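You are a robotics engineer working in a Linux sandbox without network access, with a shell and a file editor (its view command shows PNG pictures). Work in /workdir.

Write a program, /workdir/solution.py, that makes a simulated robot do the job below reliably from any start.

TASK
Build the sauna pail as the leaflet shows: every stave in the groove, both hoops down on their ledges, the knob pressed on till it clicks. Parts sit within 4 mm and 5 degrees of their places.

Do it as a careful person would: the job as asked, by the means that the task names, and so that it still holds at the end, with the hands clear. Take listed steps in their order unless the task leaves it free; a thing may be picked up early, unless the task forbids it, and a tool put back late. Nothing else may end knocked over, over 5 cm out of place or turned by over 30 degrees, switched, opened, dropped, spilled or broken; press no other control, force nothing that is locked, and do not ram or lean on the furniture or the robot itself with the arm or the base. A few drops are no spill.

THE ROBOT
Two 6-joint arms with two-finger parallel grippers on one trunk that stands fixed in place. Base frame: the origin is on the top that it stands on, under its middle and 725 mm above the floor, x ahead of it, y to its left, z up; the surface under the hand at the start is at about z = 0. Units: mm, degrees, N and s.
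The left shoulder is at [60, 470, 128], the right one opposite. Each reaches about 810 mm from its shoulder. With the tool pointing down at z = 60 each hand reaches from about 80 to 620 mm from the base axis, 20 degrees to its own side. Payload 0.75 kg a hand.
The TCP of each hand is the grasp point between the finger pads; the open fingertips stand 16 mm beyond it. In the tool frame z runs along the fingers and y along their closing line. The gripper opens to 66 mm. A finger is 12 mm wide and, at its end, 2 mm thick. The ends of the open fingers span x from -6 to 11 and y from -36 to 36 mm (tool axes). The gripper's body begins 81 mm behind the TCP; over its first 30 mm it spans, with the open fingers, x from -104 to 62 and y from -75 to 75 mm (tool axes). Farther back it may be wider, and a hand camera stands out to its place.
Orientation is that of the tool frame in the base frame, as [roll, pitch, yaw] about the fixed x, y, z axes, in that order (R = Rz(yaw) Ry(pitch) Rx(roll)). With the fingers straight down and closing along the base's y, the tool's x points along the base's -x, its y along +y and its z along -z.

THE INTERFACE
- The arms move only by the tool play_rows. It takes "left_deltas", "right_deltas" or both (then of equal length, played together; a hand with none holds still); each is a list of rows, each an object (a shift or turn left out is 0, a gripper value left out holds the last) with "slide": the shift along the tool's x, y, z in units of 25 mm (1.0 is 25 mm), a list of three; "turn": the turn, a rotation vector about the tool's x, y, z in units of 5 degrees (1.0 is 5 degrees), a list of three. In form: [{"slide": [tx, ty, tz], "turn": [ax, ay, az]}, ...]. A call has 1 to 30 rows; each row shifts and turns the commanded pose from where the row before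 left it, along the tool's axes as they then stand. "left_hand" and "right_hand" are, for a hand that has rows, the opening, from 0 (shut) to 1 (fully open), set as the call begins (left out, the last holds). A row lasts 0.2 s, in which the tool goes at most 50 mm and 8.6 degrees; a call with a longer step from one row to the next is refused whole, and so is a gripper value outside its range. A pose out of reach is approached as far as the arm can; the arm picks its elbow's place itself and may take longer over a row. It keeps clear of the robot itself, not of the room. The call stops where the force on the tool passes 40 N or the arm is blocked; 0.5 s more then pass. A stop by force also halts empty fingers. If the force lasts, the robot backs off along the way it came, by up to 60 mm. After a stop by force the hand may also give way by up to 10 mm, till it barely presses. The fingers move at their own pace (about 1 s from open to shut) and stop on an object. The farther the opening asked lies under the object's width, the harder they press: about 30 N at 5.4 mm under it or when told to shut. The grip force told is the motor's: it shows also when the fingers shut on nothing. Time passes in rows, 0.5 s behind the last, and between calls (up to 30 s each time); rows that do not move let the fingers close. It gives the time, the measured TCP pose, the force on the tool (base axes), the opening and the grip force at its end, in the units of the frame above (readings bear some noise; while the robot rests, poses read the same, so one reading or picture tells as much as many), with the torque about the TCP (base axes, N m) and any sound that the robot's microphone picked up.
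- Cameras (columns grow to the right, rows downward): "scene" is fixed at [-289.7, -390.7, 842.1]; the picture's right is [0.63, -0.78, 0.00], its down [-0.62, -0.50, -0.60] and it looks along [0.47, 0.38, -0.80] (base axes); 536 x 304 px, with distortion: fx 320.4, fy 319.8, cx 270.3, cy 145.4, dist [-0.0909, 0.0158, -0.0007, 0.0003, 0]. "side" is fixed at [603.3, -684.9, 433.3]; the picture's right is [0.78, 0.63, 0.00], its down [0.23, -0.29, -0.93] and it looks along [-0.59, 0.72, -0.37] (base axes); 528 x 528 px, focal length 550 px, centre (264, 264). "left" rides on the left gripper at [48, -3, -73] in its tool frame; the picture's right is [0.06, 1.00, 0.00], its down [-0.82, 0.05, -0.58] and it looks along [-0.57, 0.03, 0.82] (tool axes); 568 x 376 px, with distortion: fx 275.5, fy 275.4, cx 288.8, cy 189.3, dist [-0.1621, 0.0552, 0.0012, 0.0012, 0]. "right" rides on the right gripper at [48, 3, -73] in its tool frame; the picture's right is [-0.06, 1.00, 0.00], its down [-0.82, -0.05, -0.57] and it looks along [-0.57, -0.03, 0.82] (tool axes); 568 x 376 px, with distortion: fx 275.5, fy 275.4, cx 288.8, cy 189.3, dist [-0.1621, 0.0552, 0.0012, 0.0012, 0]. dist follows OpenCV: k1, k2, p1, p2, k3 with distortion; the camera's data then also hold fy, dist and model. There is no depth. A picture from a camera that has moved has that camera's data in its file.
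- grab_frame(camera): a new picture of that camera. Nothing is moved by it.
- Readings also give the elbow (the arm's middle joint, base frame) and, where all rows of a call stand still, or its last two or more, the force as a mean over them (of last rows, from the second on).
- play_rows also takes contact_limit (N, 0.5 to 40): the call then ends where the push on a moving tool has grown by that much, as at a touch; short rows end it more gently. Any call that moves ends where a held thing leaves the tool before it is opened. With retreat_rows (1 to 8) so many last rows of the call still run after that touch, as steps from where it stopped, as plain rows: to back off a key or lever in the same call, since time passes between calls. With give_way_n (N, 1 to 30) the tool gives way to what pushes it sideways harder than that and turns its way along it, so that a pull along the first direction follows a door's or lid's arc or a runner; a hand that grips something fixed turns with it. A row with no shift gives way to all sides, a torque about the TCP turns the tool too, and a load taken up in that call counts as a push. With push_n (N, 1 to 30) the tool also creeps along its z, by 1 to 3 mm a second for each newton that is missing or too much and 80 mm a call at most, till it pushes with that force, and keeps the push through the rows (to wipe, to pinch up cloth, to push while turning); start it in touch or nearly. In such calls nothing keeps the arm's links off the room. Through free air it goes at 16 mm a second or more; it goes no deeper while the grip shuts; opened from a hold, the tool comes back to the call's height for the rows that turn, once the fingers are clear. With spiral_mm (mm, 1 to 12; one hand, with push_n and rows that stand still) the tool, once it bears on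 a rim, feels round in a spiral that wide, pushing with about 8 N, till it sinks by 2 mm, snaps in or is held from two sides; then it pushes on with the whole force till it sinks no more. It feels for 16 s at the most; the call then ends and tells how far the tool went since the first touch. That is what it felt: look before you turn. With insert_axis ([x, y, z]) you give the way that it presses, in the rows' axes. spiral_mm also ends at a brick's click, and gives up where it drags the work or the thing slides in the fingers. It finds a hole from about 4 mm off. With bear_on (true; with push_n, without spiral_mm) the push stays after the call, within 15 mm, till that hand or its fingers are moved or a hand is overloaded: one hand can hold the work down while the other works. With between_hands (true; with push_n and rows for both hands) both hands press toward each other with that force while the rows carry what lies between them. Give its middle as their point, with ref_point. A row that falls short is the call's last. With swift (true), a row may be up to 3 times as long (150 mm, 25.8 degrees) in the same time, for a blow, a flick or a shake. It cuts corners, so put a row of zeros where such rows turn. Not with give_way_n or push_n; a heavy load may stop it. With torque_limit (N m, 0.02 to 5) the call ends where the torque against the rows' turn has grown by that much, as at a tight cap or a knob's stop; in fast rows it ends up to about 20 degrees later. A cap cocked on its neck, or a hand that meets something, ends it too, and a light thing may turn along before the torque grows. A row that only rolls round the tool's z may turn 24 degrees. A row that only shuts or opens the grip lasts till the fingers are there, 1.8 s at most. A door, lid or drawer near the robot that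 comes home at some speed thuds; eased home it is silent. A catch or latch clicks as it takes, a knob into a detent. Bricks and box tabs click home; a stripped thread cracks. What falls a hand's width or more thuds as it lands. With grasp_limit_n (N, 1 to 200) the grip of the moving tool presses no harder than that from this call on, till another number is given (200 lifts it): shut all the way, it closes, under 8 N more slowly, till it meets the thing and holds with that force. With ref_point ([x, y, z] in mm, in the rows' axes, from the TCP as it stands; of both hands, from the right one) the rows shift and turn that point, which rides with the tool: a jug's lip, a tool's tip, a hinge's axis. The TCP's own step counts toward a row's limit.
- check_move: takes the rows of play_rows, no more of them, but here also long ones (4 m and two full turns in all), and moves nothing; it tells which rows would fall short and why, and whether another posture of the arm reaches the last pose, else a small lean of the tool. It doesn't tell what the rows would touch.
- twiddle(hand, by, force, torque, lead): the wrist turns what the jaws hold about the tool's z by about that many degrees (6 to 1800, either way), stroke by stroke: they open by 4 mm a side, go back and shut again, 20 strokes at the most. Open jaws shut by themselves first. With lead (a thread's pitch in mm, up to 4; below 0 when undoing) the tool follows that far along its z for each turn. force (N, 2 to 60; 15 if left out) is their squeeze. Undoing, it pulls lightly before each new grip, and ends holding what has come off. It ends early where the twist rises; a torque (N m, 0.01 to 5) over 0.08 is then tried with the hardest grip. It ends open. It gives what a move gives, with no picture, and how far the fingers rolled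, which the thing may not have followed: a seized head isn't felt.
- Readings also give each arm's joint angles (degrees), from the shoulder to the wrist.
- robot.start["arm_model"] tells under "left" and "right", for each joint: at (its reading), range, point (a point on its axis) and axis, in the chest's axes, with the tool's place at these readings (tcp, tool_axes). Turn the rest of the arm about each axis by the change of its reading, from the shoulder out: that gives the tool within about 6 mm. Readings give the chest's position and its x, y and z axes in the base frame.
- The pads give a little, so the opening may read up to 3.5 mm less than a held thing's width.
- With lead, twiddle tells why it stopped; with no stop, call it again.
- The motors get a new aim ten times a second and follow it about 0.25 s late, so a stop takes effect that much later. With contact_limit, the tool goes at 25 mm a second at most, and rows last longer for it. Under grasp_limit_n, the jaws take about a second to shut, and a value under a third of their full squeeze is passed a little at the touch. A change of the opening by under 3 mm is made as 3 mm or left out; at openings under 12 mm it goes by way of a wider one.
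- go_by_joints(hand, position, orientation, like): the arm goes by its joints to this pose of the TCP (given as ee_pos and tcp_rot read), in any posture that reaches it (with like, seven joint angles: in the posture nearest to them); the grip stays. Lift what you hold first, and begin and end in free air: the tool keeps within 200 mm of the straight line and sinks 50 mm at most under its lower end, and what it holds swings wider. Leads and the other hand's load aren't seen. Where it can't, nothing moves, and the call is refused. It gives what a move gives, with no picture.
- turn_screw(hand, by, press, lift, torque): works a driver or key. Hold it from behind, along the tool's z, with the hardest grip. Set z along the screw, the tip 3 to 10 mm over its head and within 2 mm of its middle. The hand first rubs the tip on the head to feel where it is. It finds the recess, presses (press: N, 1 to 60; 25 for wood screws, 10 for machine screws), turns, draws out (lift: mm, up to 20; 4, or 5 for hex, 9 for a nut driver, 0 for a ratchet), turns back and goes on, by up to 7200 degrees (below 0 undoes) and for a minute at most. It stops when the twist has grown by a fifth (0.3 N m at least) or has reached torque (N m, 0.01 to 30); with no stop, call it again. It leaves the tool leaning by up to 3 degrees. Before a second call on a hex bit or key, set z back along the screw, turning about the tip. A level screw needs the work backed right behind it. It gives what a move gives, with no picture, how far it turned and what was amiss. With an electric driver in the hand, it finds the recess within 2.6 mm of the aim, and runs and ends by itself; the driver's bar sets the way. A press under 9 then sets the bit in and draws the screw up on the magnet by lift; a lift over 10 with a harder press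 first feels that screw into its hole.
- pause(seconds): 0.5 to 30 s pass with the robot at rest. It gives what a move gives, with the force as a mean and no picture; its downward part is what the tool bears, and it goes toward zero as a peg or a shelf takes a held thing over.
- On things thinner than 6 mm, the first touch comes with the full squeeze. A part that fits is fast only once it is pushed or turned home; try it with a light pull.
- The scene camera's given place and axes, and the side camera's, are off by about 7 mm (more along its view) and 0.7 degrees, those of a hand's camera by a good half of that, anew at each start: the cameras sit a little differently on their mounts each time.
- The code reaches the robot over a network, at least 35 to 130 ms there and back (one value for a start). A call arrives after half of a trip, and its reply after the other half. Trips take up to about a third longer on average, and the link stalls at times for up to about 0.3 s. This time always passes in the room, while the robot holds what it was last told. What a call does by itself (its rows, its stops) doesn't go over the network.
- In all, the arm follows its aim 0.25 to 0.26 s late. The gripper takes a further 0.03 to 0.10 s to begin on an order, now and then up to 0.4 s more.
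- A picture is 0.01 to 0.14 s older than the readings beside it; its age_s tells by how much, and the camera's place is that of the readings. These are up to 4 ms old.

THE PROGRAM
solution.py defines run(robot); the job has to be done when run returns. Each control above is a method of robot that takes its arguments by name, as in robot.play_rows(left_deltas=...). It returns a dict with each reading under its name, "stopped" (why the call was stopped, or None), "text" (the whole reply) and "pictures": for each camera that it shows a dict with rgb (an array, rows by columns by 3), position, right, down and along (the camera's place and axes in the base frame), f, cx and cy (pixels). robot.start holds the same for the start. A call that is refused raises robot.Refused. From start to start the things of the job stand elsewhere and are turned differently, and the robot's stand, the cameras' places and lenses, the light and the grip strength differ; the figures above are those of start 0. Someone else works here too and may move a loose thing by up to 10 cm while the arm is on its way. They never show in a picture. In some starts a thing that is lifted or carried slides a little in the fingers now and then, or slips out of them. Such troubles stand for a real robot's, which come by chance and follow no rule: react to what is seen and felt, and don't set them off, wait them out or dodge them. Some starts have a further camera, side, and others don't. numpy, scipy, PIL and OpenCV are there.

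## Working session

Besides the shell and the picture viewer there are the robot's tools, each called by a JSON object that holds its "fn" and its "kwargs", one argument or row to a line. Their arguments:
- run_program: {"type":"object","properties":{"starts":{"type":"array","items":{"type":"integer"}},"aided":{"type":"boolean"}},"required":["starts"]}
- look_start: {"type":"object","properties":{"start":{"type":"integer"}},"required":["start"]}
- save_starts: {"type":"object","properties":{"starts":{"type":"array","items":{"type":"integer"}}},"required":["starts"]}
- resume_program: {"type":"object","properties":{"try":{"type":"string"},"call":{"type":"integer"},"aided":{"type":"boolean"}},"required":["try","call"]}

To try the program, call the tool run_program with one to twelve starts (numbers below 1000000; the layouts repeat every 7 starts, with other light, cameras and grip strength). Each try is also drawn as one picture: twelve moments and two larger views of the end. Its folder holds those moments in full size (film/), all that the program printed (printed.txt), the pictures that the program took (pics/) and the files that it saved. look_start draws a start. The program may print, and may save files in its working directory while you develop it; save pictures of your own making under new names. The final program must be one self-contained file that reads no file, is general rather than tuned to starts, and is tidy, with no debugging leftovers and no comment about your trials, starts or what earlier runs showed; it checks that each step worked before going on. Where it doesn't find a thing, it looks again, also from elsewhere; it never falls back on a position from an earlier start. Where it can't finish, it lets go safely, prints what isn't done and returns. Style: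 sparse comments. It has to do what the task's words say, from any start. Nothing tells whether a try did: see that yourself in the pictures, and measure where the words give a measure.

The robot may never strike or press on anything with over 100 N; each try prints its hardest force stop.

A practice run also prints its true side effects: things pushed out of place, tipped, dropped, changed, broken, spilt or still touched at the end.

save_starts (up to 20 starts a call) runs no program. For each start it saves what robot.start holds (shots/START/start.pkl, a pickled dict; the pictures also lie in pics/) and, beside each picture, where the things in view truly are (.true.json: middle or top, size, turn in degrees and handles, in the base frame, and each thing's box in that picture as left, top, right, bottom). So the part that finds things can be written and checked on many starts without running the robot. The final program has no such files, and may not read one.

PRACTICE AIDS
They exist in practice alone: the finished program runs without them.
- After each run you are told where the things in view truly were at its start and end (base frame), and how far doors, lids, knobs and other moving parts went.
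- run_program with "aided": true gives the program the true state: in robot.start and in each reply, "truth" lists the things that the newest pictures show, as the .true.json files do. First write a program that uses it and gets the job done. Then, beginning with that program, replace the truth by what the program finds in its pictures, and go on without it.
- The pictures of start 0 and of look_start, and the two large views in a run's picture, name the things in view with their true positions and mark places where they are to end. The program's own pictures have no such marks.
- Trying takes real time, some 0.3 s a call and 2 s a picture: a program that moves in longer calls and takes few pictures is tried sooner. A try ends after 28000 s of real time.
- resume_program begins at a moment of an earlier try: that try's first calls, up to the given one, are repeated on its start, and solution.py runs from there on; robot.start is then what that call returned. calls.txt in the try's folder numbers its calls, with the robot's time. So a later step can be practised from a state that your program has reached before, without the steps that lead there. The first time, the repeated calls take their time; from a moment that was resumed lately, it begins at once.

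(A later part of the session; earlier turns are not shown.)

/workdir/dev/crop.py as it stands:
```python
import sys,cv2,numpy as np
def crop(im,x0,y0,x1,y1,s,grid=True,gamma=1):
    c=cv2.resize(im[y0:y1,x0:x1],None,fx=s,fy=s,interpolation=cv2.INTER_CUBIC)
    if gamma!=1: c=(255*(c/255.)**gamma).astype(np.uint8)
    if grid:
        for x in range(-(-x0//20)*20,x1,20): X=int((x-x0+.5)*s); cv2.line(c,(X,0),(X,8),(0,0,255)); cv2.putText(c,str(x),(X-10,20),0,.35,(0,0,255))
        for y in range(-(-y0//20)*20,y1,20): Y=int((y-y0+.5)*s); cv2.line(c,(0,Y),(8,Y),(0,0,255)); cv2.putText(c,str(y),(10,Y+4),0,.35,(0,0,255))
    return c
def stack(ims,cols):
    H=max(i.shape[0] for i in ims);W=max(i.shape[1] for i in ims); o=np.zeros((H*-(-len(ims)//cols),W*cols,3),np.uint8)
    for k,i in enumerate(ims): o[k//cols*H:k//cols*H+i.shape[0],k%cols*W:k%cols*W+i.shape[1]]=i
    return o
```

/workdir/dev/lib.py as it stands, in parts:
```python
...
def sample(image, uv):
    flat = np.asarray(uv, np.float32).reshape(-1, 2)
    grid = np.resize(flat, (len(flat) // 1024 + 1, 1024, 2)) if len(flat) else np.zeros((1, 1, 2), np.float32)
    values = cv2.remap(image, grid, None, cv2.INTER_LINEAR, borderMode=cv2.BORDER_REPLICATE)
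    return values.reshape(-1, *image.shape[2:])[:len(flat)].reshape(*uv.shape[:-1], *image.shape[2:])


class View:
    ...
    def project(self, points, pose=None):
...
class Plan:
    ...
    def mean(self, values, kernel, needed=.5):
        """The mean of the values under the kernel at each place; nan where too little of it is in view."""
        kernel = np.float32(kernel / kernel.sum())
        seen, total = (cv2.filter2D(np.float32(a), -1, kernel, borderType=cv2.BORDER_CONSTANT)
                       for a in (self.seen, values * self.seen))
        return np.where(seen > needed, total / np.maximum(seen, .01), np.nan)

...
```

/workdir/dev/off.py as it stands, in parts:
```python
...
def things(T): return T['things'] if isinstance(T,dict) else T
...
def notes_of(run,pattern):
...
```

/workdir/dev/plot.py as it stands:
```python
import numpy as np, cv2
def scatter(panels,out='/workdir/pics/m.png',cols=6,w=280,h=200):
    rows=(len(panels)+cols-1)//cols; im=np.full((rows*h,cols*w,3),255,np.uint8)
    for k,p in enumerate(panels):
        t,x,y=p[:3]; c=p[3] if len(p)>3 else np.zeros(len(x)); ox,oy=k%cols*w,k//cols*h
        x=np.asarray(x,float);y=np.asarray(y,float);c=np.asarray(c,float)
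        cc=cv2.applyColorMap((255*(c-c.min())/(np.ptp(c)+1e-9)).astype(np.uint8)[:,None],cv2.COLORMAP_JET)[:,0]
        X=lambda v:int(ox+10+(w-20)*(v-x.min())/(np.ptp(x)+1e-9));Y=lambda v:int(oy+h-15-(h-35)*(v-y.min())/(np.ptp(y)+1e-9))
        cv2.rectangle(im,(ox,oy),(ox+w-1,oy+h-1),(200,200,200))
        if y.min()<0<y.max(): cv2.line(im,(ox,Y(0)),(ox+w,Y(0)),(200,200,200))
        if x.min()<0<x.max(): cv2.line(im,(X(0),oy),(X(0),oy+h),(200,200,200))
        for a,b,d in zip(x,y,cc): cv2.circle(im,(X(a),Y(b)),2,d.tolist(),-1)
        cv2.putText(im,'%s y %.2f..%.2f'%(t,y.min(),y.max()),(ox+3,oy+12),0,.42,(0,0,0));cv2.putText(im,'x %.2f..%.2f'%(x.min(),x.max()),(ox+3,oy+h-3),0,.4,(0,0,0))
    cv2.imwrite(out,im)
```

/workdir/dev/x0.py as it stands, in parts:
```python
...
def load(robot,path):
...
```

{"fn": "run_program", "kwargs": {
  "starts": [7,8,9,10,11,12,20],
  "aided": true
}}

```text
start 7: the program ran to its end; ended at 689 s after 412 calls; force stops 0; side effects: none; picture: runs/035_start7/film.png
truly, at the start (base frame, mm): pail bottom middle [186.0, 13.0, 16.0], turned -77.0 degrees; handle stave middle [258.0, 278.0, 111.0], turned -101.0 degrees; stave middle [249.0, 229.0, 76.0], turned -101.0 degrees; stave middle [239.0, 180.0, 76.0], turned -101.0 degrees; stave middle [199.0, 289.0, 76.0], turned -101.0 degrees; stave middle [190.0, 240.0, 76.0], turned -101.0 degrees; stave middle [180.0, 191.0, 76.0], turned -101.0 degrees; stave middle [247.0, -223.0, 76.0], turned -97.0 degrees; stave middle [241.0, -272.0, 76.0], turned -97.0 degrees; stave middle [235.0, -322.0, 76.0], turned -97.0 degrees; stave middle [188.0, -215.0, 76.0], turned -97.0 degrees; stave middle [182.0, -265.0, 76.0], turned -97.0 degrees; stave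 middle [175.0, -314.0, 76.0], turned -97.0 degrees; copper hoop middle [38.0, 254.0, 9.0], turned -89.0 degrees; black hoop middle [23.0, -251.0, 9.0], turned -84.0 degrees; grip knob middle [18.0, -95.0, 14.0], turned -94.0 degrees
truly, at the end (base frame, mm): pail bottom middle [240.0, -2.0, 16.0], turned -75.0 degrees; handle stave middle [320.0, 20.0, 105.0], turned 15.0 degrees; stave middle [180.0, 56.0, 70.0], turned 135.0 degrees; stave middle [159.0, 19.0, 70.0], turned 165.0 degrees; stave middle [218.0, 79.0, 70.0], turned 106.0 degrees; stave middle [262.0, 78.0, 70.0], turned 75.0 degrees; stave middle [299.0, 57.0, 70.0], turned 45.0 degrees; stave middle [321.0, -22.0, 70.0], turned -15.0 degrees; stave middle [300.0, -59.0, 70.0], turned -45.0 degrees; stave middle [264.0, -81.0, 70.0], turned -74.0 degrees; stave middle [219.0, -82.0, 70.0], turned -105.0 degrees; stave middle [181.0, -61.0, 70.0], turned -135.0 degrees; stave middle [160.0, -24.0, 70.0], turned -165.0 degrees; copper hoop middle [38.0, 254.0, 9.0], turned -89.0 degrees; black hoop middle [23.0, -251.0, 9.0], turned -84.0 degrees; grip knob middle [18.0, -95.0, 14.0], turned -94.0 degrees
Stopped, as the stave in slot 9 is not seen standing in the groove. Not done: the right staves, the copper hoop, the black hoop, the knob.

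start 8: the program ran to its end; ended at 934 s after 526 calls; force stops 0; side effects: none; picture: runs/035_start8/film.png
truly, at the start (base frame, mm): pail bottom middle [207.0, -26.0, 16.0], turned -95.0 degrees; handle stave middle [319.0, 233.0, 111.0], turned -106.0 degrees; stave middle [306.0, 185.0, 76.0], turned -106.0 degrees; stave middle [292.0, 137.0, 76.0], turned -106.0 degrees; stave middle [261.0, 249.0, 76.0], turned -106.0 degrees; stave middle [248.0, 201.0, 76.0], turned -106.0 degrees; stave middle [234.0, 153.0, 76.0], turned -106.0 degrees; stave middle [323.0, -232.0, 76.0], turned -93.0 degrees; stave middle [321.0, -282.0, 76.0], turned -93.0 degrees; stave middle [319.0, -332.0, 76.0], turned -93.0 degrees; stave middle [263.0, -229.0, 76.0], turned -93.0 degrees; stave middle [261.0, -279.0, 76.0], turned -93.0 degrees; stave middle [259.0, -329.0, 76.0], turned -93.0 degrees; copper hoop middle [73.0, 193.0, 9.0], turned -90.0 degrees; black hoop middle [71.0, -279.0, 9.0], turned -100.0 degrees; grip knob middle [67.0, -137.0, 14.0], turned -73.0 degrees
truly, at the end (base frame, mm): pail bottom middle [239.0, -13.0, 16.0], turned -73.0 degrees; handle stave middle [318.0, 12.0, 105.0], turned 18.0 degrees; stave middle [179.0, 44.0, 70.0], turned 137.0 degrees; stave middle [159.0, 6.0, 70.0], turned 166.0 degrees; stave middle [215.0, 66.0, 70.0], turned 107.0 degrees; stave middle [258.0, 68.0, 70.0], turned 77.0 degrees; stave middle [296.0, 48.0, 70.0], turned 47.0 degrees; stave middle [320.0, -31.0, 70.0], turned -13.0 degrees; stave middle [301.0, -69.0, 70.0], turned -43.0 degrees; stave middle [263.0, -91.0, 70.0], turned -73.0 degrees; stave middle [220.0, -93.0, 70.0], turned -103.0 degrees; stave middle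 [182.0, -73.0, 70.0], turned -134.0 degrees; stave middle [160.0, -36.0, 70.0], turned -164.0 degrees; copper hoop middle [240.0, -14.0, 73.0], turned 0.0 degrees; black hoop middle [239.0, -13.0, 113.0], turned 169.0 degrees; grip knob middle [315.0, 11.0, 205.0], turned -152.0 degrees
Trying again, as the black hoop is not where it was.
Trying again, as the black hoop is not where it was.
Trying again, as the black hoop is not where it was.
The pail is built.

start 9: the program ran to its end; ended at 1113 s after 645 calls; force stops 0; side effects: none; picture: runs/035_start9/film.png
truly, at the start (base frame, mm): pail bottom middle [218.0, -51.0, 16.0], turned -94.0 degrees; handle stave middle [312.0, 208.0, 111.0], turned -97.0 degrees; stave middle [306.0, 159.0, 76.0], turned -97.0 degrees; stave middle [300.0, 109.0, 76.0], turned -97.0 degrees; stave middle [253.0, 216.0, 76.0], turned -97.0 degrees; stave middle [247.0, 166.0, 76.0], turned -97.0 degrees; stave middle [241.0, 116.0, 76.0], turned -97.0 degrees; stave middle [310.0, -255.0, 76.0], turned -99.0 degrees; stave middle [302.0, -304.0, 76.0], turned -99.0 degrees; stave middle [295.0, -353.0, 76.0], turned -99.0 degrees; stave middle [250.0, -246.0, 76.0], turned -99.0 degrees; stave middle [243.0, -295.0, 76.0], turned -99.0 degrees; stave middle [235.0, -344.0, 76.0], turned -99.0 degrees; copper hoop middle [81.0, 200.0, 9.0], turned -100.0 degrees; black hoop middle [78.0, -279.0, 9.0], turned -80.0 degrees; grip knob middle [32.0, -126.0, 14.0], turned -89.0 degrees
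truly, at the end (base frame, mm): pail bottom middle [233.0, -40.0, 16.0], turned -75.0 degrees; handle stave middle [313.0, -18.0, 105.0], turned 16.0 degrees; stave middle [174.0, 18.0, 70.0], turned 135.0 degrees; stave middle [153.0, -19.0, 70.0], turned 165.0 degrees; stave middle [212.0, 40.0, 70.0], turned 105.0 degrees; stave middle [255.0, 40.0, 70.0], turned 75.0 degrees; stave middle [292.0, 18.0, 70.0], turned 46.0 degrees; stave middle [313.0, -61.0, 70.0], turned -15.0 degrees; stave middle [292.0, -98.0, 70.0], turned -44.0 degrees; stave middle [255.0, -120.0, 70.0], turned -75.0 degrees; stave middle [211.0, -120.0, 70.0], turned -105.0 degrees; stave middle [174.0, -98.0, 70.0], turned -136.0 degrees; stave middle [153.0, -61.0, 70.0], turned -166.0 degrees; copper hoop middle [233.0, -40.0, 73.0], turned -10.0 degrees; black hoop middle [234.0, -41.0, 113.0], turned -172.0 degrees; grip knob middle [310.0, -19.0, 205.0], turned -173.0 degrees
Trying again, as the stave for slot 5 does not enter the groove.
Trying again, as the black hoop slipped out of the right hand.
The pail is built.

start 10: the program ran to its end; ended at 867 s after 580 calls; force stops 0; side effects: none; picture: runs/035_start10/film.png
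truly, at the start (base frame, mm): pail bottom middle [203.0, -39.0, 16.0], turned -99.0 degrees; handle stave middle [320.0, 242.0, 111.0], turned -91.0 degrees; stave middle [320.0, 192.0, 76.0], turned -91.0 degrees; stave middle [319.0, 142.0, 76.0], turned -91.0 degrees; stave middle [260.0, 243.0, 76.0], turned -91.0 degrees; stave middle [260.0, 193.0, 76.0], turned -91.0 degrees; stave middle [259.0, 143.0, 76.0], turned -91.0 degrees; stave middle [310.0, -261.0, 76.0], turned -107.0 degrees; stave middle [296.0, -309.0, 76.0], turned -107.0 degrees; stave middle [282.0, -357.0, 76.0], turned -107.0 degrees; stave middle [253.0, -244.0, 76.0], turned -107.0 degrees; stave middle [238.0, -292.0, 76.0], turned -107.0 degrees; stave middle [224.0, -340.0, 76.0], turned -107.0 degrees; copper hoop middle [82.0, 199.0, 9.0], turned -104.0 degrees; black hoop middle [62.0, -266.0, 9.0], turned -90.0 degrees; grip knob middle [-1.0, -117.0, 14.0], turned -90.0 degrees
truly, at the end (base frame, mm): pail bottom middle [241.0, -11.0, 16.0], turned -60.0 degrees; handle stave middle [320.0, 241.0, 111.0], turned -91.0 degrees; stave middle [320.0, 192.0, 76.0], turned -91.0 degrees; stave middle [319.0, 142.0, 76.0], turned -91.0 degrees; stave middle [261.0, 243.0, 76.0], turned -91.0 degrees; stave middle [260.0, 193.0, 76.0], turned -91.0 degrees; stave middle [259.0, 143.0, 76.0], turned -91.0 degrees; stave middle [310.0, -261.0, 76.0], turned -107.0 degrees; stave middle [296.0, -309.0, 76.0], turned -107.0 degrees; stave middle [282.0, -357.0, 76.0], turned -107.0 degrees; stave middle [253.0, -244.0, 76.0], turned -107.0 degrees; stave middle [238.0, -292.0, 76.0], turned -107.0 degrees; stave middle [224.0, -340.0, 76.0], turned -107.0 degrees; copper hoop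 middle [82.0, 199.0, 9.0], turned -104.0 degrees; black hoop middle [62.0, -266.0, 9.0], turned -90.0 degrees; grip knob middle [-1.0, -117.0, 14.0], turned -90.0 degrees
Trying again, as the bottom could not be drawn within reach.
Trying again, as the stave for slot 0 does not enter the groove.
Trying again, as the stave for slot 0 does not enter the groove.
Trying again, as the stave for slot 0 does not enter the groove.
Stopped, as the stave for slot 0 does not enter the groove. Not done: the handle stave, the left staves, the right staves, the copper hoop, the black hoop, the knob.

start 11: the program ran to its end; ended at 831 s after 498 calls; force stops 0; side effects: none; picture: runs/035_start11/film.png
truly, at the start (base frame, mm): pail bottom middle [219.0, -53.0, 16.0], turned -90.0 degrees; handle stave middle [301.0, 198.0, 111.0], turned -95.0 degrees; stave middle [297.0, 148.0, 76.0], turned -95.0 degrees; stave middle [293.0, 98.0, 76.0], turned -95.0 degrees; stave middle [241.0, 203.0, 76.0], turned -95.0 degrees; stave middle [237.0, 153.0, 76.0], turned -95.0 degrees; stave middle [233.0, 103.0, 76.0], turned -95.0 degrees; stave middle [300.0, -250.0, 76.0], turned -88.0 degrees; stave middle [302.0, -300.0, 76.0], turned -88.0 degrees; stave middle [304.0, -350.0, 76.0], turned -88.0 degrees; stave middle [240.0, -252.0, 76.0], turned -88.0 degrees; stave middle [242.0, -302.0, 76.0], turned -88.0 degrees; stave middle [244.0, -352.0, 76.0], turned -88.0 degrees; copper hoop middle [85.0, 207.0, 9.0], turned -94.0 degrees; black hoop middle [86.0, -271.0, 9.0], turned -91.0 degrees; grip knob middle [5.0, -121.0, 14.0], turned -112.0 degrees
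truly, at the end (base frame, mm): pail bottom middle [235.0, -51.0, 16.0], turned -77.0 degrees; handle stave middle [317.0, -31.0, 105.0], turned 14.0 degrees; stave middle [179.0, 9.0, 70.0], turned 133.0 degrees; stave middle [156.0, -27.0, 70.0], turned 163.0 degrees; stave middle [216.0, 30.0, 70.0], turned 103.0 degrees; stave middle [259.0, 29.0, 70.0], turned 73.0 degrees; stave middle [296.0, 7.0, 70.0], turned 43.0 degrees; stave middle [256.0, -131.0, 70.0], turned -77.0 degrees; stave middle [293.0, -110.0, 70.0], turned -47.0 degrees; stave middle [315.0, -74.0, 70.0], turned -16.0 degrees; stave middle [154.0, -69.0, 70.0], turned -167.0 degrees; stave middle [175.0, -108.0, 70.0], turned -137.0 degrees; stave middle [213.0, -130.0, 70.0], turned -107.0 degrees; copper hoop middle [235.0, -50.0, 73.0], turned -7.0 degrees; black hoop middle [236.0, -51.0, 113.0], turned 179.0 degrees; grip knob middle [314.0, -31.0, 205.0], turned 153.0 degrees
The pail is built.

start 12: the program ran to its end; ended at 981 s after 556 calls; force stops 0; side effects: none; picture: runs/035_start12/film.png
truly, at the start (base frame, mm): pail bottom middle [212.0, -37.0, 16.0], turned -86.0 degrees; handle stave middle [311.0, 251.0, 111.0], turned -105.0 degrees; stave middle [298.0, 202.0, 76.0], turned -105.0 degrees; stave middle [285.0, 154.0, 76.0], turned -105.0 degrees; stave middle [253.0, 266.0, 76.0], turned -105.0 degrees; stave middle [240.0, 218.0, 76.0], turned -105.0 degrees; stave middle [227.0, 170.0, 76.0], turned -105.0 degrees; stave middle [288.0, -264.0, 76.0], turned -91.0 degrees; stave middle [287.0, -314.0, 76.0], turned -91.0 degrees; stave middle [286.0, -364.0, 76.0], turned -91.0 degrees; stave middle [228.0, -262.0, 76.0],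 turned -91.0 degrees; stave middle [227.0, -312.0, 76.0], turned -91.0 degrees; stave middle [226.0, -362.0, 76.0], turned -91.0 degrees; copper hoop middle [72.0, 201.0, 9.0], turned -92.0 degrees; black hoop middle [71.0, -277.0, 9.0], turned -93.0 degrees; grip knob middle [3.0, -134.0, 14.0], turned -85.0 degrees
truly, at the end (base frame, mm): pail bottom middle [234.0, -9.0, 16.0], turned -73.0 degrees; handle stave middle [313.0, 16.0, 105.0], turned 17.0 degrees; stave middle [153.0, 10.0, 70.0], turned 168.0 degrees; stave middle [173.0, 48.0, 70.0], turned 137.0 degrees; stave middle [210.0, 69.0, 70.0], turned 107.0 degrees; stave middle [253.0, 71.0, 70.0], turned 77.0 degrees; stave middle [291.0, 52.0, 70.0], turned 47.0 degrees; stave middle [315.0, -27.0, 70.0], turned -12.0 degrees; stave middle [296.0, -64.0, 70.0], turned -42.0 degrees; stave middle [260.0, -87.0, 70.0], turned -73.0 degrees; stave middle [216.0, -90.0, 70.0], turned -103.0 degrees; stave middle [177.0, -70.0, 70.0], turned -133.0 degrees; stave middle [154.0, -33.0, 70.0], turned -163.0 degrees; copper hoop middle [234.0, -8.0, 73.0], turned -5.0 degrees; black hoop middle [234.0, -8.0, 113.0], turned 173.0 degrees; grip knob middle [310.0, 15.0, 205.0], turned 169.0 degrees
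Trying again, as the pail was not found.
Trying again, as the pail was not found.
The pail is built.

start 20: the program ran to its end; ended at 885 s after 512 calls; force stops 0; side effects: none; picture: runs/035_start20/film.png
truly, at the start (base frame, mm): pail bottom middle [162.0, -15.0, 16.0], turned -88.0 degrees; handle stave middle [264.0, 226.0, 111.0], turned -95.0 degrees; stave middle [260.0, 176.0, 76.0], turned -95.0 degrees; stave middle [256.0, 126.0, 76.0], turned -95.0 degrees; stave middle [204.0, 231.0, 76.0], turned -95.0 degrees; stave middle [200.0, 181.0, 76.0], turned -95.0 degrees; stave middle [196.0, 131.0, 76.0], turned -95.0 degrees; stave middle [238.0, -197.0, 76.0], turned -91.0 degrees; stave middle [238.0, -247.0, 76.0], turned -91.0 degrees; stave middle [237.0, -297.0, 76.0], turned -91.0 degrees; stave middle [178.0, -197.0, 76.0], turned -91.0 degrees; stave middle [178.0, -247.0, 76.0], turned -91.0 degrees; stave middle [177.0, -297.0, 76.0], turned -91.0 degrees; copper hoop middle [23.0, 238.0, 9.0], turned -97.0 degrees; black hoop middle [23.0, -262.0, 9.0], turned -93.0 degrees; grip knob middle [30.0, -118.0, 14.0], turned -83.0 degrees
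truly, at the end (base frame, mm): pail bottom middle [226.0, -24.0, 16.0], turned -73.0 degrees; handle stave middle [307.0, -1.0, 105.0], turned 16.0 degrees; stave middle [166.0, 33.0, 70.0], turned 137.0 degrees; stave middle [146.0, -5.0, 70.0], turned 166.0 degrees; stave middle [202.0, 56.0, 70.0], turned 107.0 degrees; stave middle [247.0, 57.0, 70.0], turned 77.0 degrees; stave middle [284.0, 36.0, 70.0], turned 47.0 degrees; stave middle [250.0, -102.0, 70.0], turned -73.0 degrees; stave middle [288.0, -81.0, 70.0], turned -44.0 degrees; stave middle [308.0, -43.0, 70.0], turned -14.0 degrees; stave middle [147.0, -48.0, 70.0], turned -163.0 degrees; stave middle [169.0, -84.0, 70.0], turned -133.0 degrees; stave middle [206.0, -104.0, 70.0], turned -103.0 degrees; copper hoop middle [227.0, -24.0, 73.0], turned -47.0 degrees; black hoop middle [23.0, -262.0, 9.0], turned -93.0 degrees; grip knob middle [30.0, -118.0, 14.0], turned -83.0 degrees
Trying again, as the black hoop is not where it was.
Trying again, as the black hoop is not where it was.
Trying again, as the black hoop is not where it was.
Stopped, as the black hoop is not where it was. Not done: the black hoop, the knob.
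```

```bash
cd /workdir/dev; python3 rep.py 035
```

```text
# 035_start7 | Stopped, as the stave in slot 9 is not seen standing in the groove. Not done: the right staves, the copper hoop, the black hoop, the knob.
   calib 14 [0.2  0.17 0.31 0.19 0.16 0.08] [180.38  15.46  32.  ] -16.47 ; drag 59.28 1.41 ; drag 3.84 0.28
   0:t10 P0.54/61 | 1:t12 | 2:t10 | 3:t10 [0.77 y2 z4] [0.78 y-1 z-4] | 4:t10 | 5:t16 | 6:t18 | 7:t10 | 11:t12 | 10:t10 | 8:t10 | 9:t10 <the stave in slot 9 is not seen standing in the groove>
# 035_start8 | Trying again, as the black hoop is not where it was. / Trying again, as the black hoop is not where it was. / Trying again, as the black hoop is not where it was. / The pail is built.
   calib 13 [0.23 0.11 0.24 0.15 0.15 0.06] [202.97 -29.43  32.  ] -4.58 ; drag 38.45 19.46 ; drag 3.50 1.31
   0:t10 | 1:t12 | 2:t10 | 3:t10 | 4:t10 | 5:t22 | 6:t10 | 7:t10 | 11:t12 | 10:t10 | 8:t10 P0.51/32 | 9:t10 | hoop s-1 e-1.7 on0.78 z65 t1 | hoop <the black hoop is not where it was> | hoop <the black hoop is not where it was> | hoop <the black hoop is not where it was> | hoop s1 e-3.1 on0.86 z105 t2 | knob d5 snap
# 035_start9 | Trying again, as the stave for slot 5 does not enter the groove. / Trying again, as the black hoop slipped out of the right hand. / The pail is built.
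   calib 13 [0.3  0.18 0.29 0.22 0.14 0.05] [223.48 -55.24  32.  ] -4.08 ; drag 19.04 19.12 ; drag 2.84 0.49
   0:t12 | 1:t12 | 2:t10 | 3:t8 | 4:t10 | 5:t26 d0 [0.62 y-5 z0] d1 d-0 d-3 [0.57 y-5 z0] d1 d-3 d-3 d-3 <the stave for slot 5 does not enter the groove> | 5:t24 [0.78 y-1 z-5] d0 [0.52 y1 z-0] | 6:t10 | 7:t10 P0.53/34 | 11:t12 | 10:t10 | 8:t10 | 9:t10 | hoop s2 e-1.9 on0.70 z65 t1 | hoop s-1 !left <the black hoop slipped out of the right hand> on0.44 z110 t5 | hoop s-0 e-3.8 on0.83 z105 t2 | knob d6 snap
# 035_start10 | ove. / Trying again, as the stave for slot 0 does not enter the groove. / Trying again, as the stave for slot 0 does not enter the groove. / Stopped, as the stave for slot 0 does not enter the groove. Not done: the handle stave, the left staves, the right staves, the copper hoop, the black hoop, the knob.
   !! path beyond limits [ 62.93  36.95  24.4    0.04 116.09  62.81] [ 63.49  40.95  28.9     ; calib 13 [0.36 0.17 0.29 0.26 0.18 0.07] [198.04 -41.02  32.  ] -9.52 ; drag 51.16 24.35 ; drag 6.34 1.05 ; drag 7.20 0.85 ; drag 7.78 0.03 ; drag 5.62 0.08 ; TROUBLE the bottom could not be drawn within reach ; drag 3.32 0.45
   0:t10 P0.50/55 d1 P0.46/51 d1 [0.66 y5 z3] P0.49/54 d-1 P0.47/52 d-1 P0.50/55 d1 P0.50/54 d0 P0.48/52 d0 P0.48/52 d-2 <the stave for slot 0 does not enter the groove> | 0:t10 P0.49/55 d-0 P0.51/58 d1 P0.49/55 d1 P0.50/55 d-2 P0.44/49 d0 P0.46/51 d-0 [0.61 y5 z0] P0.53/58 [0.65 y0 z-7] d-6 P0.48/51 d1 <the stave for slot 0 does not enter the groove> [0.71 y5 z-0] d12 d11 d11 | 0:t10 P0.53/60 d0 P0.49/55 d0 P0.47/53 d0 P0.50/56 d1 P0.47/52 d1 P0.46/51 d1 P0.50/55 d1 P0.48/51 d1 <the stave for slot 0 does not enter the groove> | 0:t10 [0.69 y-0 z-5] P0.46/51 d0 P0.49/55 d1 P0.47/53 d1 P0.46/51 d1 P0.43/48 d0 P0.46/50 d1 P0.44/48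 d1 P0.46/49 d1 <the stave for slot 0 does not enter the groove> <the stave for slot 0 does not enter the groove>
# 035_start11 | The pail is built.
   calib 12 [0.22 0.14 0.19 0.2  0.16 0.06] [222.59 -54.01  32.  ] 0.37 ; drag 15.30 14.54 ; drag 1.36 1.84
   0:t16 [0.69 y1 z-5] | 1:t12 | 2:t10 | 3:t10 | 4:t10 | 5:t22 [0.48 y1 z-0] | 6:t10 | 7:t10 [0.75 y-4 z-0] | 11:t12 P0.52/30 | 10:t10 | 8:t10 P0.53/38 | 9:t10 [0.54 y0 z-0] | hoop s-1 e-2.7 on0.77 z69 t2 | hoop s-0 e-6.0 on0.97 z104 t2 | knob d6 snap
# 035_start12 | Trying again, as the pail was not found. / Trying again, as the pail was not found. / The pail is built.
   calib 13 [0.29 0.53 0.15 0.37 0.55 0.13] [215.82 -31.5   32.  ] 4.39 ; drag 37.79 10.71 ; drag 7.61 2.37 ; drag 3.07 1.62
   0:t10 | 1:t12 | 2:t10 | 3:t10 | 4:t4 | 5:t10 | 6:t14 | 7:t10 | 11:t12 | 10:t10 | 8:t10 P0.53/31 | 9:t10 | hoop s-2 e-1.7 on0.85 z70 t3 | ease <the pail was not found> on0.82 z68 t2 | hoop s-0 <the pail was not found> on0.47 z99 t6 | hoop s0 e-4.5 on0.88 z105 t2 | knob d5 snap
# 035_start20 | Trying again, as the black hoop is not where it was. / Trying again, as the black hoop is not where it was. / Trying again, as the black hoop is not where it was. / Stopped, as the black hoop is not where it was. Not done: the black hoop, the knob.
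   calib 13 [0.25 0.22 0.34 0.2  0.17 0.07] [158.66 -16.25  32.  ] 3.08 ; drag 68.36 11.91 ; drag 5.43 2.13 ; drag 3.57 2.18
   0:t10 | 1:t12 | 2:t10 | 3:t6 | 4:t10 | 5:t28 !lim [0.47 y0 z-0] | 6:t10 | 7:t10 P0.54/37 | 11:t12 | 10:t10 | 8:t10 [0.76 y2 z-12] P0.39/21 P0.28/13 | 9:t10 | hoop !lim s-1 e-6.7 on0.86 z88 t12 | ease on0.75 z66 t2 | hoop <the black hoop is not where it was> | hoop <the black hoop is not where it was> | hoop <the black hoop is not where it was> | hoop <the black hoop is not where it was> <the black hoop is not where it was>
```

```bash
cd /workdir/dev; awk '/^calib 13/,/== slot 0/' ../runs/035_start10/notes.txt | grep -v "inch" | cut -c1-170 | head -60; cat sh.py | head -30
```

```text
calib 13 [0.36 0.17 0.29 0.26 0.18 0.07] [198.04 -41.02  32.  ] -9.52
   left [-0.56 -0.31 -0.05  2.59  1.14  4.26  0.35  0.04  0.41  0.1  -0.09 -0.1 ] +- [0.16 0.16 0.18 0.13 0.14 0.39]
   right [-0.88 -0.22 -0.33  0.43  3.45 -4.98 -0.96  0.29  0.05  0.19 -0.02  0.05] +- [0.18 0.17 0.18 0.11 0.14 0.38]
   pic 102 left call 44
rack 0.7398825 0.81 319 [285.78 193.48  12.12] [  0.31  -0.19 -91.49]
   pic 111 right call 48
rack 0.72396576 0.77 332 [ 259.03 -299.83   14.17] [  -0.01   -0.23 -107.12]
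   pic 120 right call 52
   pail 0.65 62 [196.24 -41.08  29.55] [-0.23 -0.38 -9.35] +- [0.2  0.37 0.38]
drag 51.16 24.35
   width 3.20
   pic 141 right call 62
   pail 0.75 69 [234.26 -16.63  28.63] [-0.31 -0.38 16.05] +- [0.23 0.37 0.43]
drag 6.34 1.05
   width 3.70
   pic 162 right call 72
   pail 0.72 61 [232.61 -16.29  28.52] [-0.27 -0.31 15.85] +- [0.23 0.38 0.4 ]
drag 7.20 0.85
   width 3.40
   pic 183 right call 82
   pail 0.69 60 [232.24 -16.76  28.34] [-0.25 -0.28 15.03] +- [0.23 0.39 0.42]
drag 7.78 0.03
   width 3.50
   pic 204 right call 92
   pail 0.64 56 [233.99 -15.46  28.19] [-0.2  -0.3  14.92] +- [0.22 0.39 0.4 ]
drag 5.62 0.08
   width 3.10
   TROUBLE the bottom could not be drawn within reach
   pic 231 right call 105
   pail 0.64 55 [234.95 -12.81  28.43] [-0.2  -0.28 14.55] +- [0.23 0.44 0.44]
drag 3.32 0.45
saved step1 call 108
== slot 0 left side 1 tilt 10 slack 11.45 [-55.  30.   0.]
from off import *
import argparse,glob
a=argparse.ArgumentParser(); a.add_argument('run'); a.add_argument('n',nargs='+',type=int); a.add_argument('-s',type=float,default=1); a.add_argument('-c',type=int,default=3); a.add_argument('-b',type=int,nargs=4); a.add_argument('-p',action='store_true'); a.add_argument('-g',type=float,default=1); a=a.parse_args()
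L=pickle.load(open(glob.glob('/workdir/runs/%s*'%a.run)[0]+'/log.pkl','rb')); ims=[]
for n in a.n:
    im=cv2.resize(np.asarray(L[n]['pic']['rgb']),None,fx=a.s,fy=a.s,interpolation=cv2.INTER_CUBIC)[...,::-1]; im=(255*(im/255)**a.g).astype(np.uint8).copy()
    for f in L:
        if f['kind']=='fit' and f['n']==n and not a.p:
            for u,m,w in zip(f['uv'],f['miss'],f['weight']): cv2.circle(im,tuple(((u+.5)*a.s-.5).round().astype(int).tolist()),1 if a.s>1.4 else 0,(255,0,0) if w<.15 else (0,255,0) if abs(m)<.8 else (0,0,255),-1)
    if a.b: b=[int(x*a.s) for x in a.b]; im=im[b[1]:b[3],b[0]:b[2]].copy()
    cv2.putText(im,str(n),(3,14),0,.5,(0,255,255)); ims.append(im)
show(ims,min(a.c,len(ims)))
```

```bash
cd /workdir/dev; python3 sh.py 035_start10 120 141 231 -c 2 -s 1.6; python3 - <<'E'
from off import *
L=pickle.load(open('/workdir/runs/035_start10/log.pkl','rb'))
for n in (120,141,162,183,204,231):
    t=[t for t in things(L[n-1]['truth']) if t['name']=='pail bottom']; print(n,t[0]['centre'],t[0].get('yaw',t[0]))
E
```

```text
120 [203.0, -39.0, 16.0] -99.0
141 [241.0, -15.0, 16.0] -70.0
162 [239.0, -15.0, 16.0] -67.0
183 [239.0, -15.0, 16.0] -64.0
204 [240.0, -14.0, 16.0] -61.0
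231 [241.0, -11.0, 16.0] -60.0
```

View /workdir/pics/m.png

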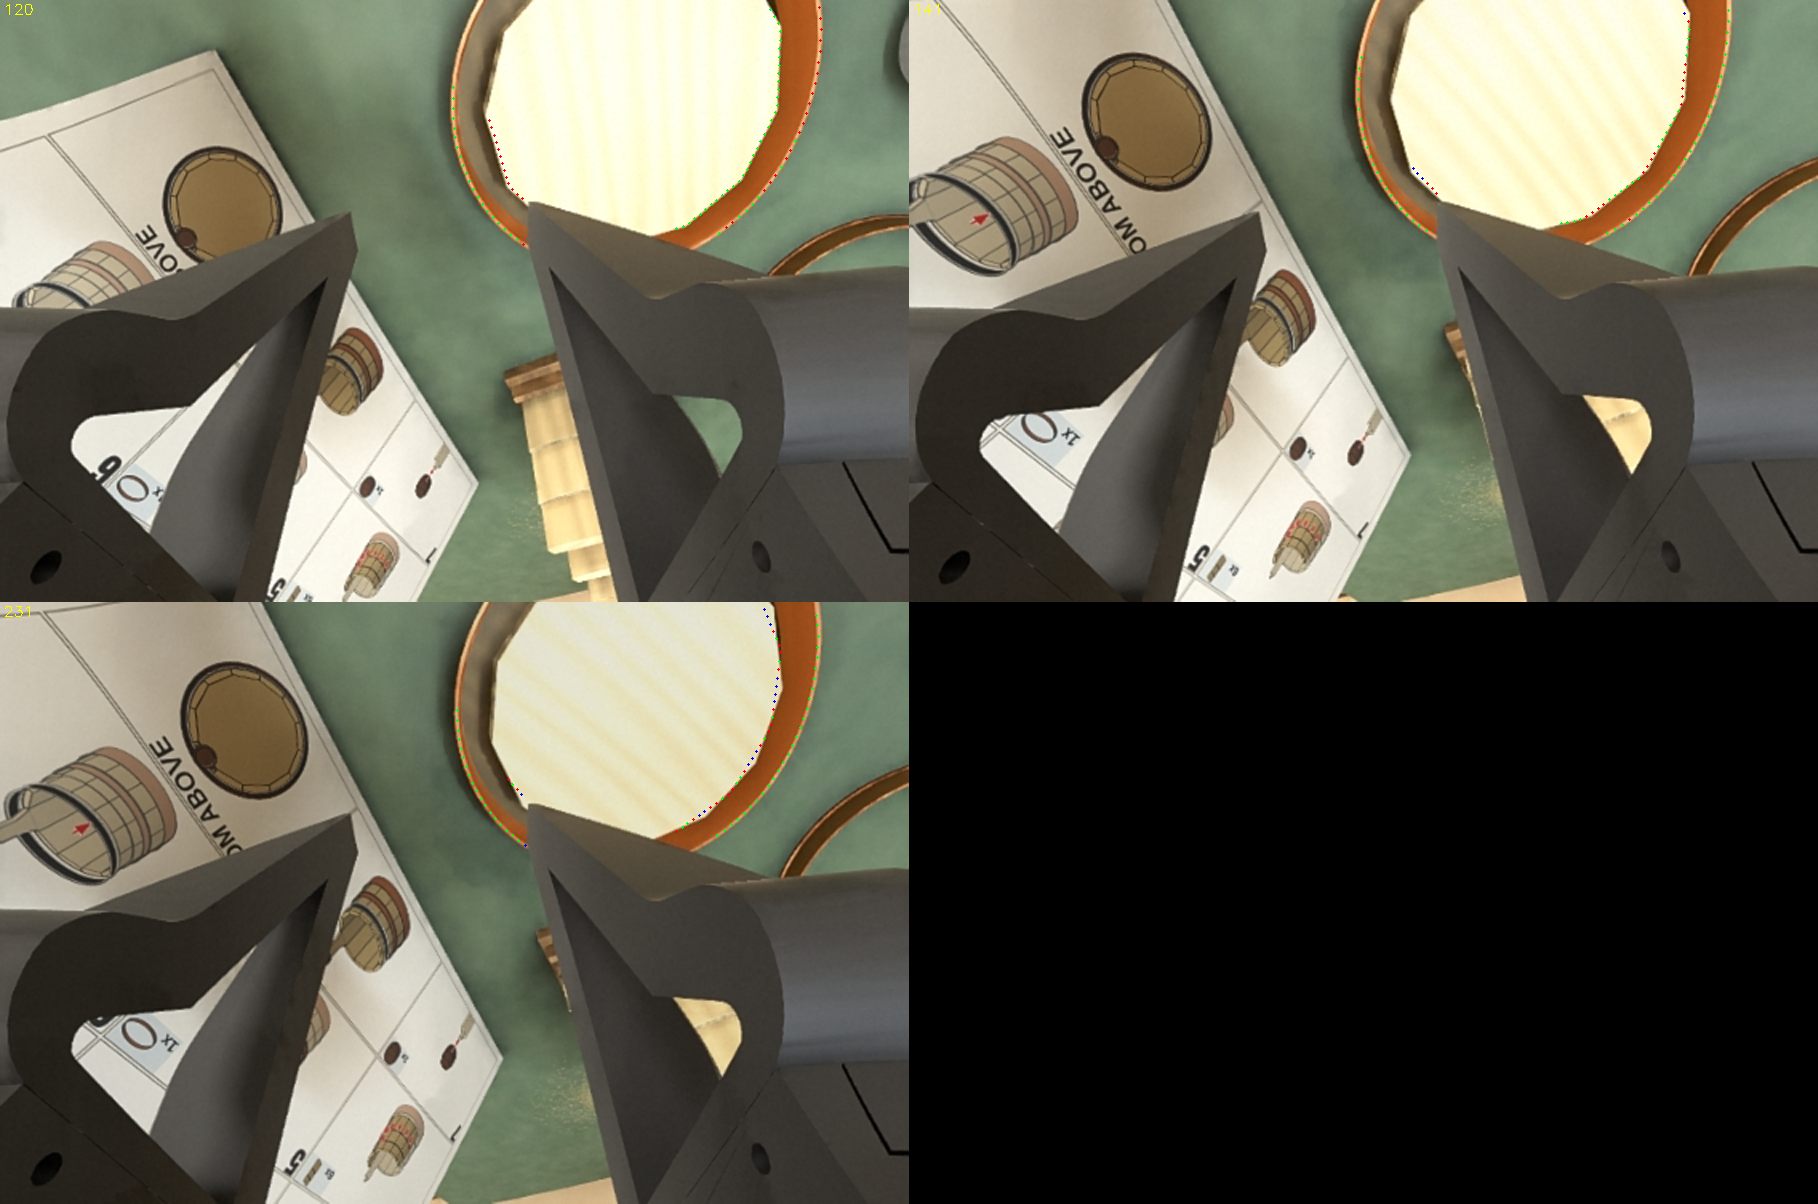

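```bash
cd /workdir/dev; for s in 8 20; do grep -B1 "near\|   hoop black" ../runs/035_start$s/notes.txt | grep -v "^--\|inch" | cut -c1-150 | head -22; done
```

```text
   pic 897 left call 391
   near 0.64 18 28 [-2.79  0.26 -0.04]
   pic 974 right call 425
   hoop black hoop 0.4440298 1.00 111 [  70.24 -283.15   -6.73] [0.07 0.09 0.  ]
   pic 979 right call 427
   near 0.24 8 34 [-0.85  3.44 -0.61]
   pic 992 right call 433
   hoop black hoop 0.432117 1.00 111 [  70.19 -283.26   -7.03] [0.07 0.09 0.  ]
   pic 997 right call 435
   near 0.26 9 34 [-0.89  3.99 -0.43]
   pic 1010 right call 441
   hoop black hoop 0.44521403 1.00 111 [  69.94 -283.33   -6.85] [0.07 0.08 0.  ]
   pic 1015 right call 443
   near 0.29 10 34 [-0.31  3.26 -0.55]
   pic 1028 right call 449
   hoop black hoop 0.43720984 1.00 111 [  69.94 -283.12   -6.98] [0.08 0.08 0.  ]
   pic 1033 right call 451
   near 0.39 14 36 [-0.19  2.68 -0.47]
   pic 1117 right call 488
   near 0.91 58 [-0.74 -0.36 -0.3 ] +- [0.22 0.21 0.3 ]
   pic 955 left call 417
   near 0.92 35 38 [-0.47 -1.36 -2.07]
   pic 1100 right call 483
   hoop black hoop 0.43388605 1.00 102 [  23.41 -265.61   -6.92] [-0.05 -0.12  0.  ]
   pic 1105 right call 485
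   near 0.26 7 27 [-1.52 -2.48 -0.29]
   pic 1118 right call 491
   hoop black hoop 0.43160057 1.00 102 [  23.41 -265.42   -6.9 ] [-0.04 -0.12  0.  ]
   pic 1123 right call 493
   near 0.19 5 27 [-1.69 -2.63 -0.3 ]
   pic 1136 right call 499
   hoop black hoop 0.43815422 1.00 103 [  23.54 -265.46   -6.82] [-0.03 -0.09  0.  ]
   pic 1141 right call 501
   near 0.26 7 27 [-1.71 -2.59 -0.28]
   pic 1154 right call 507
   hoop black hoop 0.44163942 1.00 103 [  23.5  -265.21   -6.76] [-0.04 -0.09  0.  ]
   pic 1159 right call 509
   near 0.22 6 27 [-1.85 -2.86  0.35]
```

```bash
cd /workdir/dev; python3 sh.py 035_start8 974 979 897 -c 3 -s 1.1; cp ../pics/m.png ../pics/m1.png;  python3 sh.py 035_start20 1100 1105 955 -c 3 -s 1.1; python3 - <<'E'
import cv2,numpy as np
cv2.imwrite('/workdir/pics/m.png',np.vstack([cv2.imread('/workdir/pics/m1.png'),cv2.imread('/workdir/pics/m.png')]))
E
```

```text
(no output)
```

View /workdir/pics/m.png

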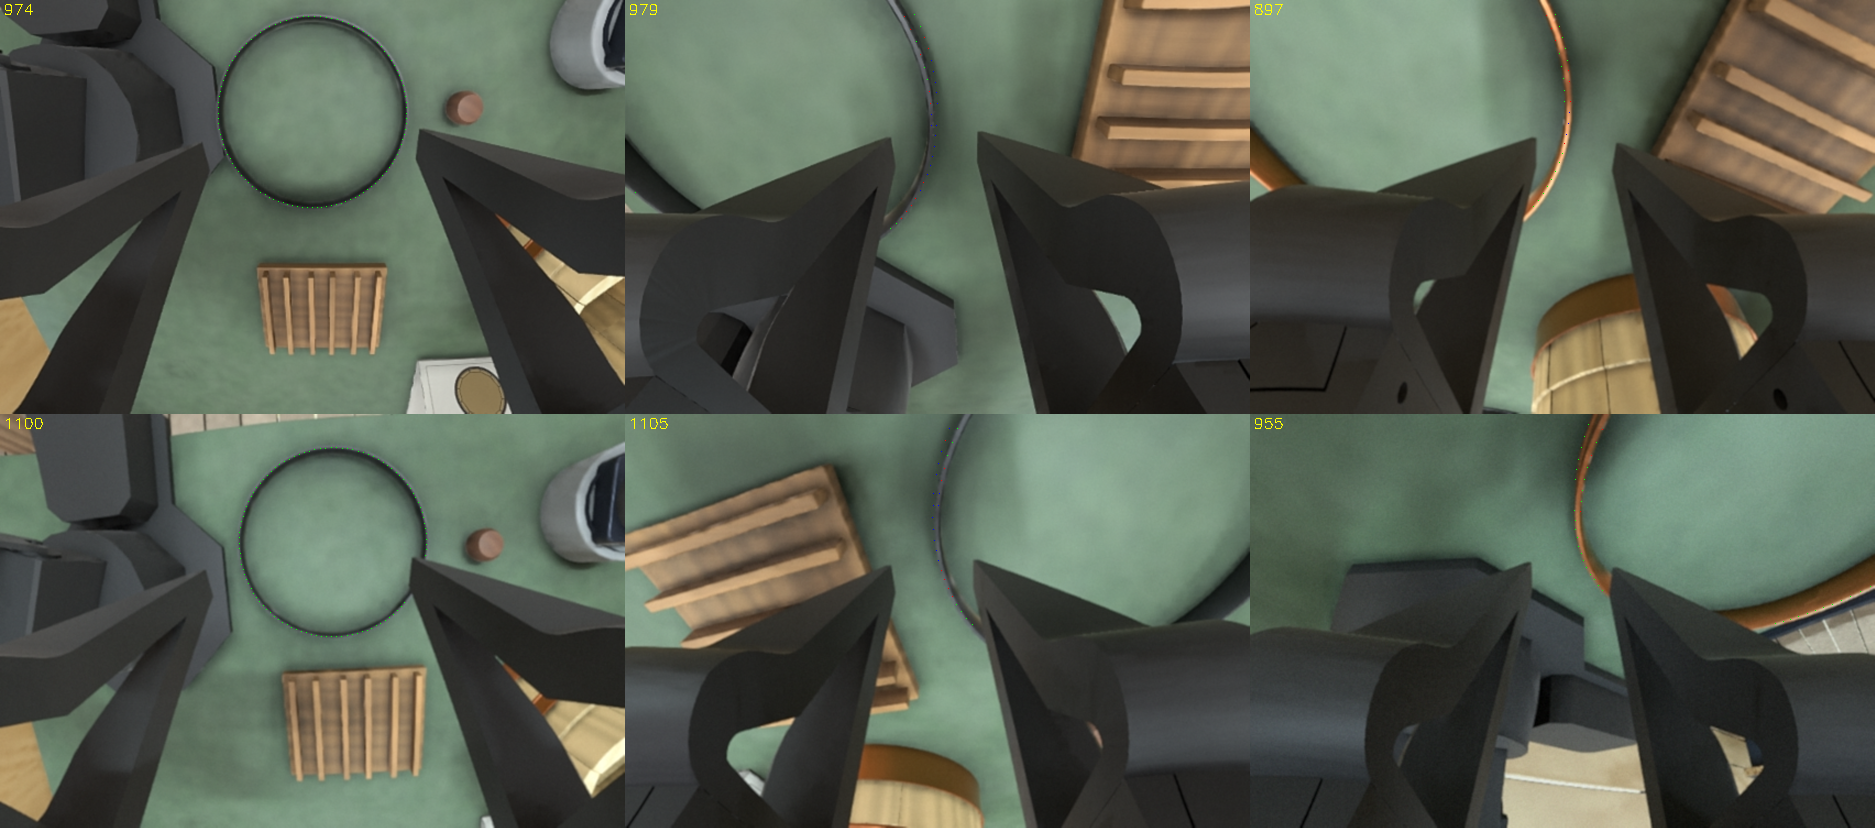

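```bash
cd /workdir/dev; python3 - <<'E'
from off import *
# table colours across the saved starts
for n in range(20):
    s=pickle.load(open('/workdir/shots/%d/start.pkl'%n,'rb')); v=View(s['pictures']['scene'])
    print(sample(v.smooth,v.project(np.array([[60,0,0],[100,-60,0.]]))).mean(0).round(),end=' ')
E
cat > j1.py <<'E'
from off import *
import glob
cases=[]
for run in ('033','035'):
  for s,k,n,L,l in notes_of(run,'^   near|^   lifted|^   on pail|^   hoop [01]'):
    if k=='knob': continue
    e=L[n]; f=[x for x in L if x['kind']=='fit' and x['n']==n]
    T={t['name']:t for t in things(L[n-1]['truth'])} if L[n-1]['kind']=='truth' else {}
    cases.append(dict(s=s,n=n,e=e,l=l,fits=f,T=T))
pickle.dump(cases,open('/tmp/hoops.pkl','wb')); print(len(cases))
E
python3 j1.py; python3 sh.py 035_start20 1105 -p -s 4 -b 240 0 380 200;  cp ../pics/m.png ../pics/m1.png; python3 sh.py 035_start8 979 -p -s 4 -b 200 0 340 200; python3 - <<'E'
import cv2,numpy as np
cv2.imwrite('/workdir/pics/m.png',np.hstack([cv2.imread('/workdir/pics/m1.png'),cv2.imread('/workdir/pics/m.png')]))
E
```

```text
[64. 71. 67.] [80. 97. 83.] [179. 186. 158.] [ 98. 113.  90.] [65. 66. 53.] [110. 115.  99.] [100.  89.  68.] [75. 81. 68.] [102. 117. 107.] [60. 65. 52.] [158. 155. 130.] [49. 56. 60.] [127.  67.  29.] [79. 80. 72.] [ 84. 100.  86.] [144. 133.  99.] [ 97. 117. 111.] [106. 119. 106.] [64. 71. 61.] [67. 74. 56.] 112
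```

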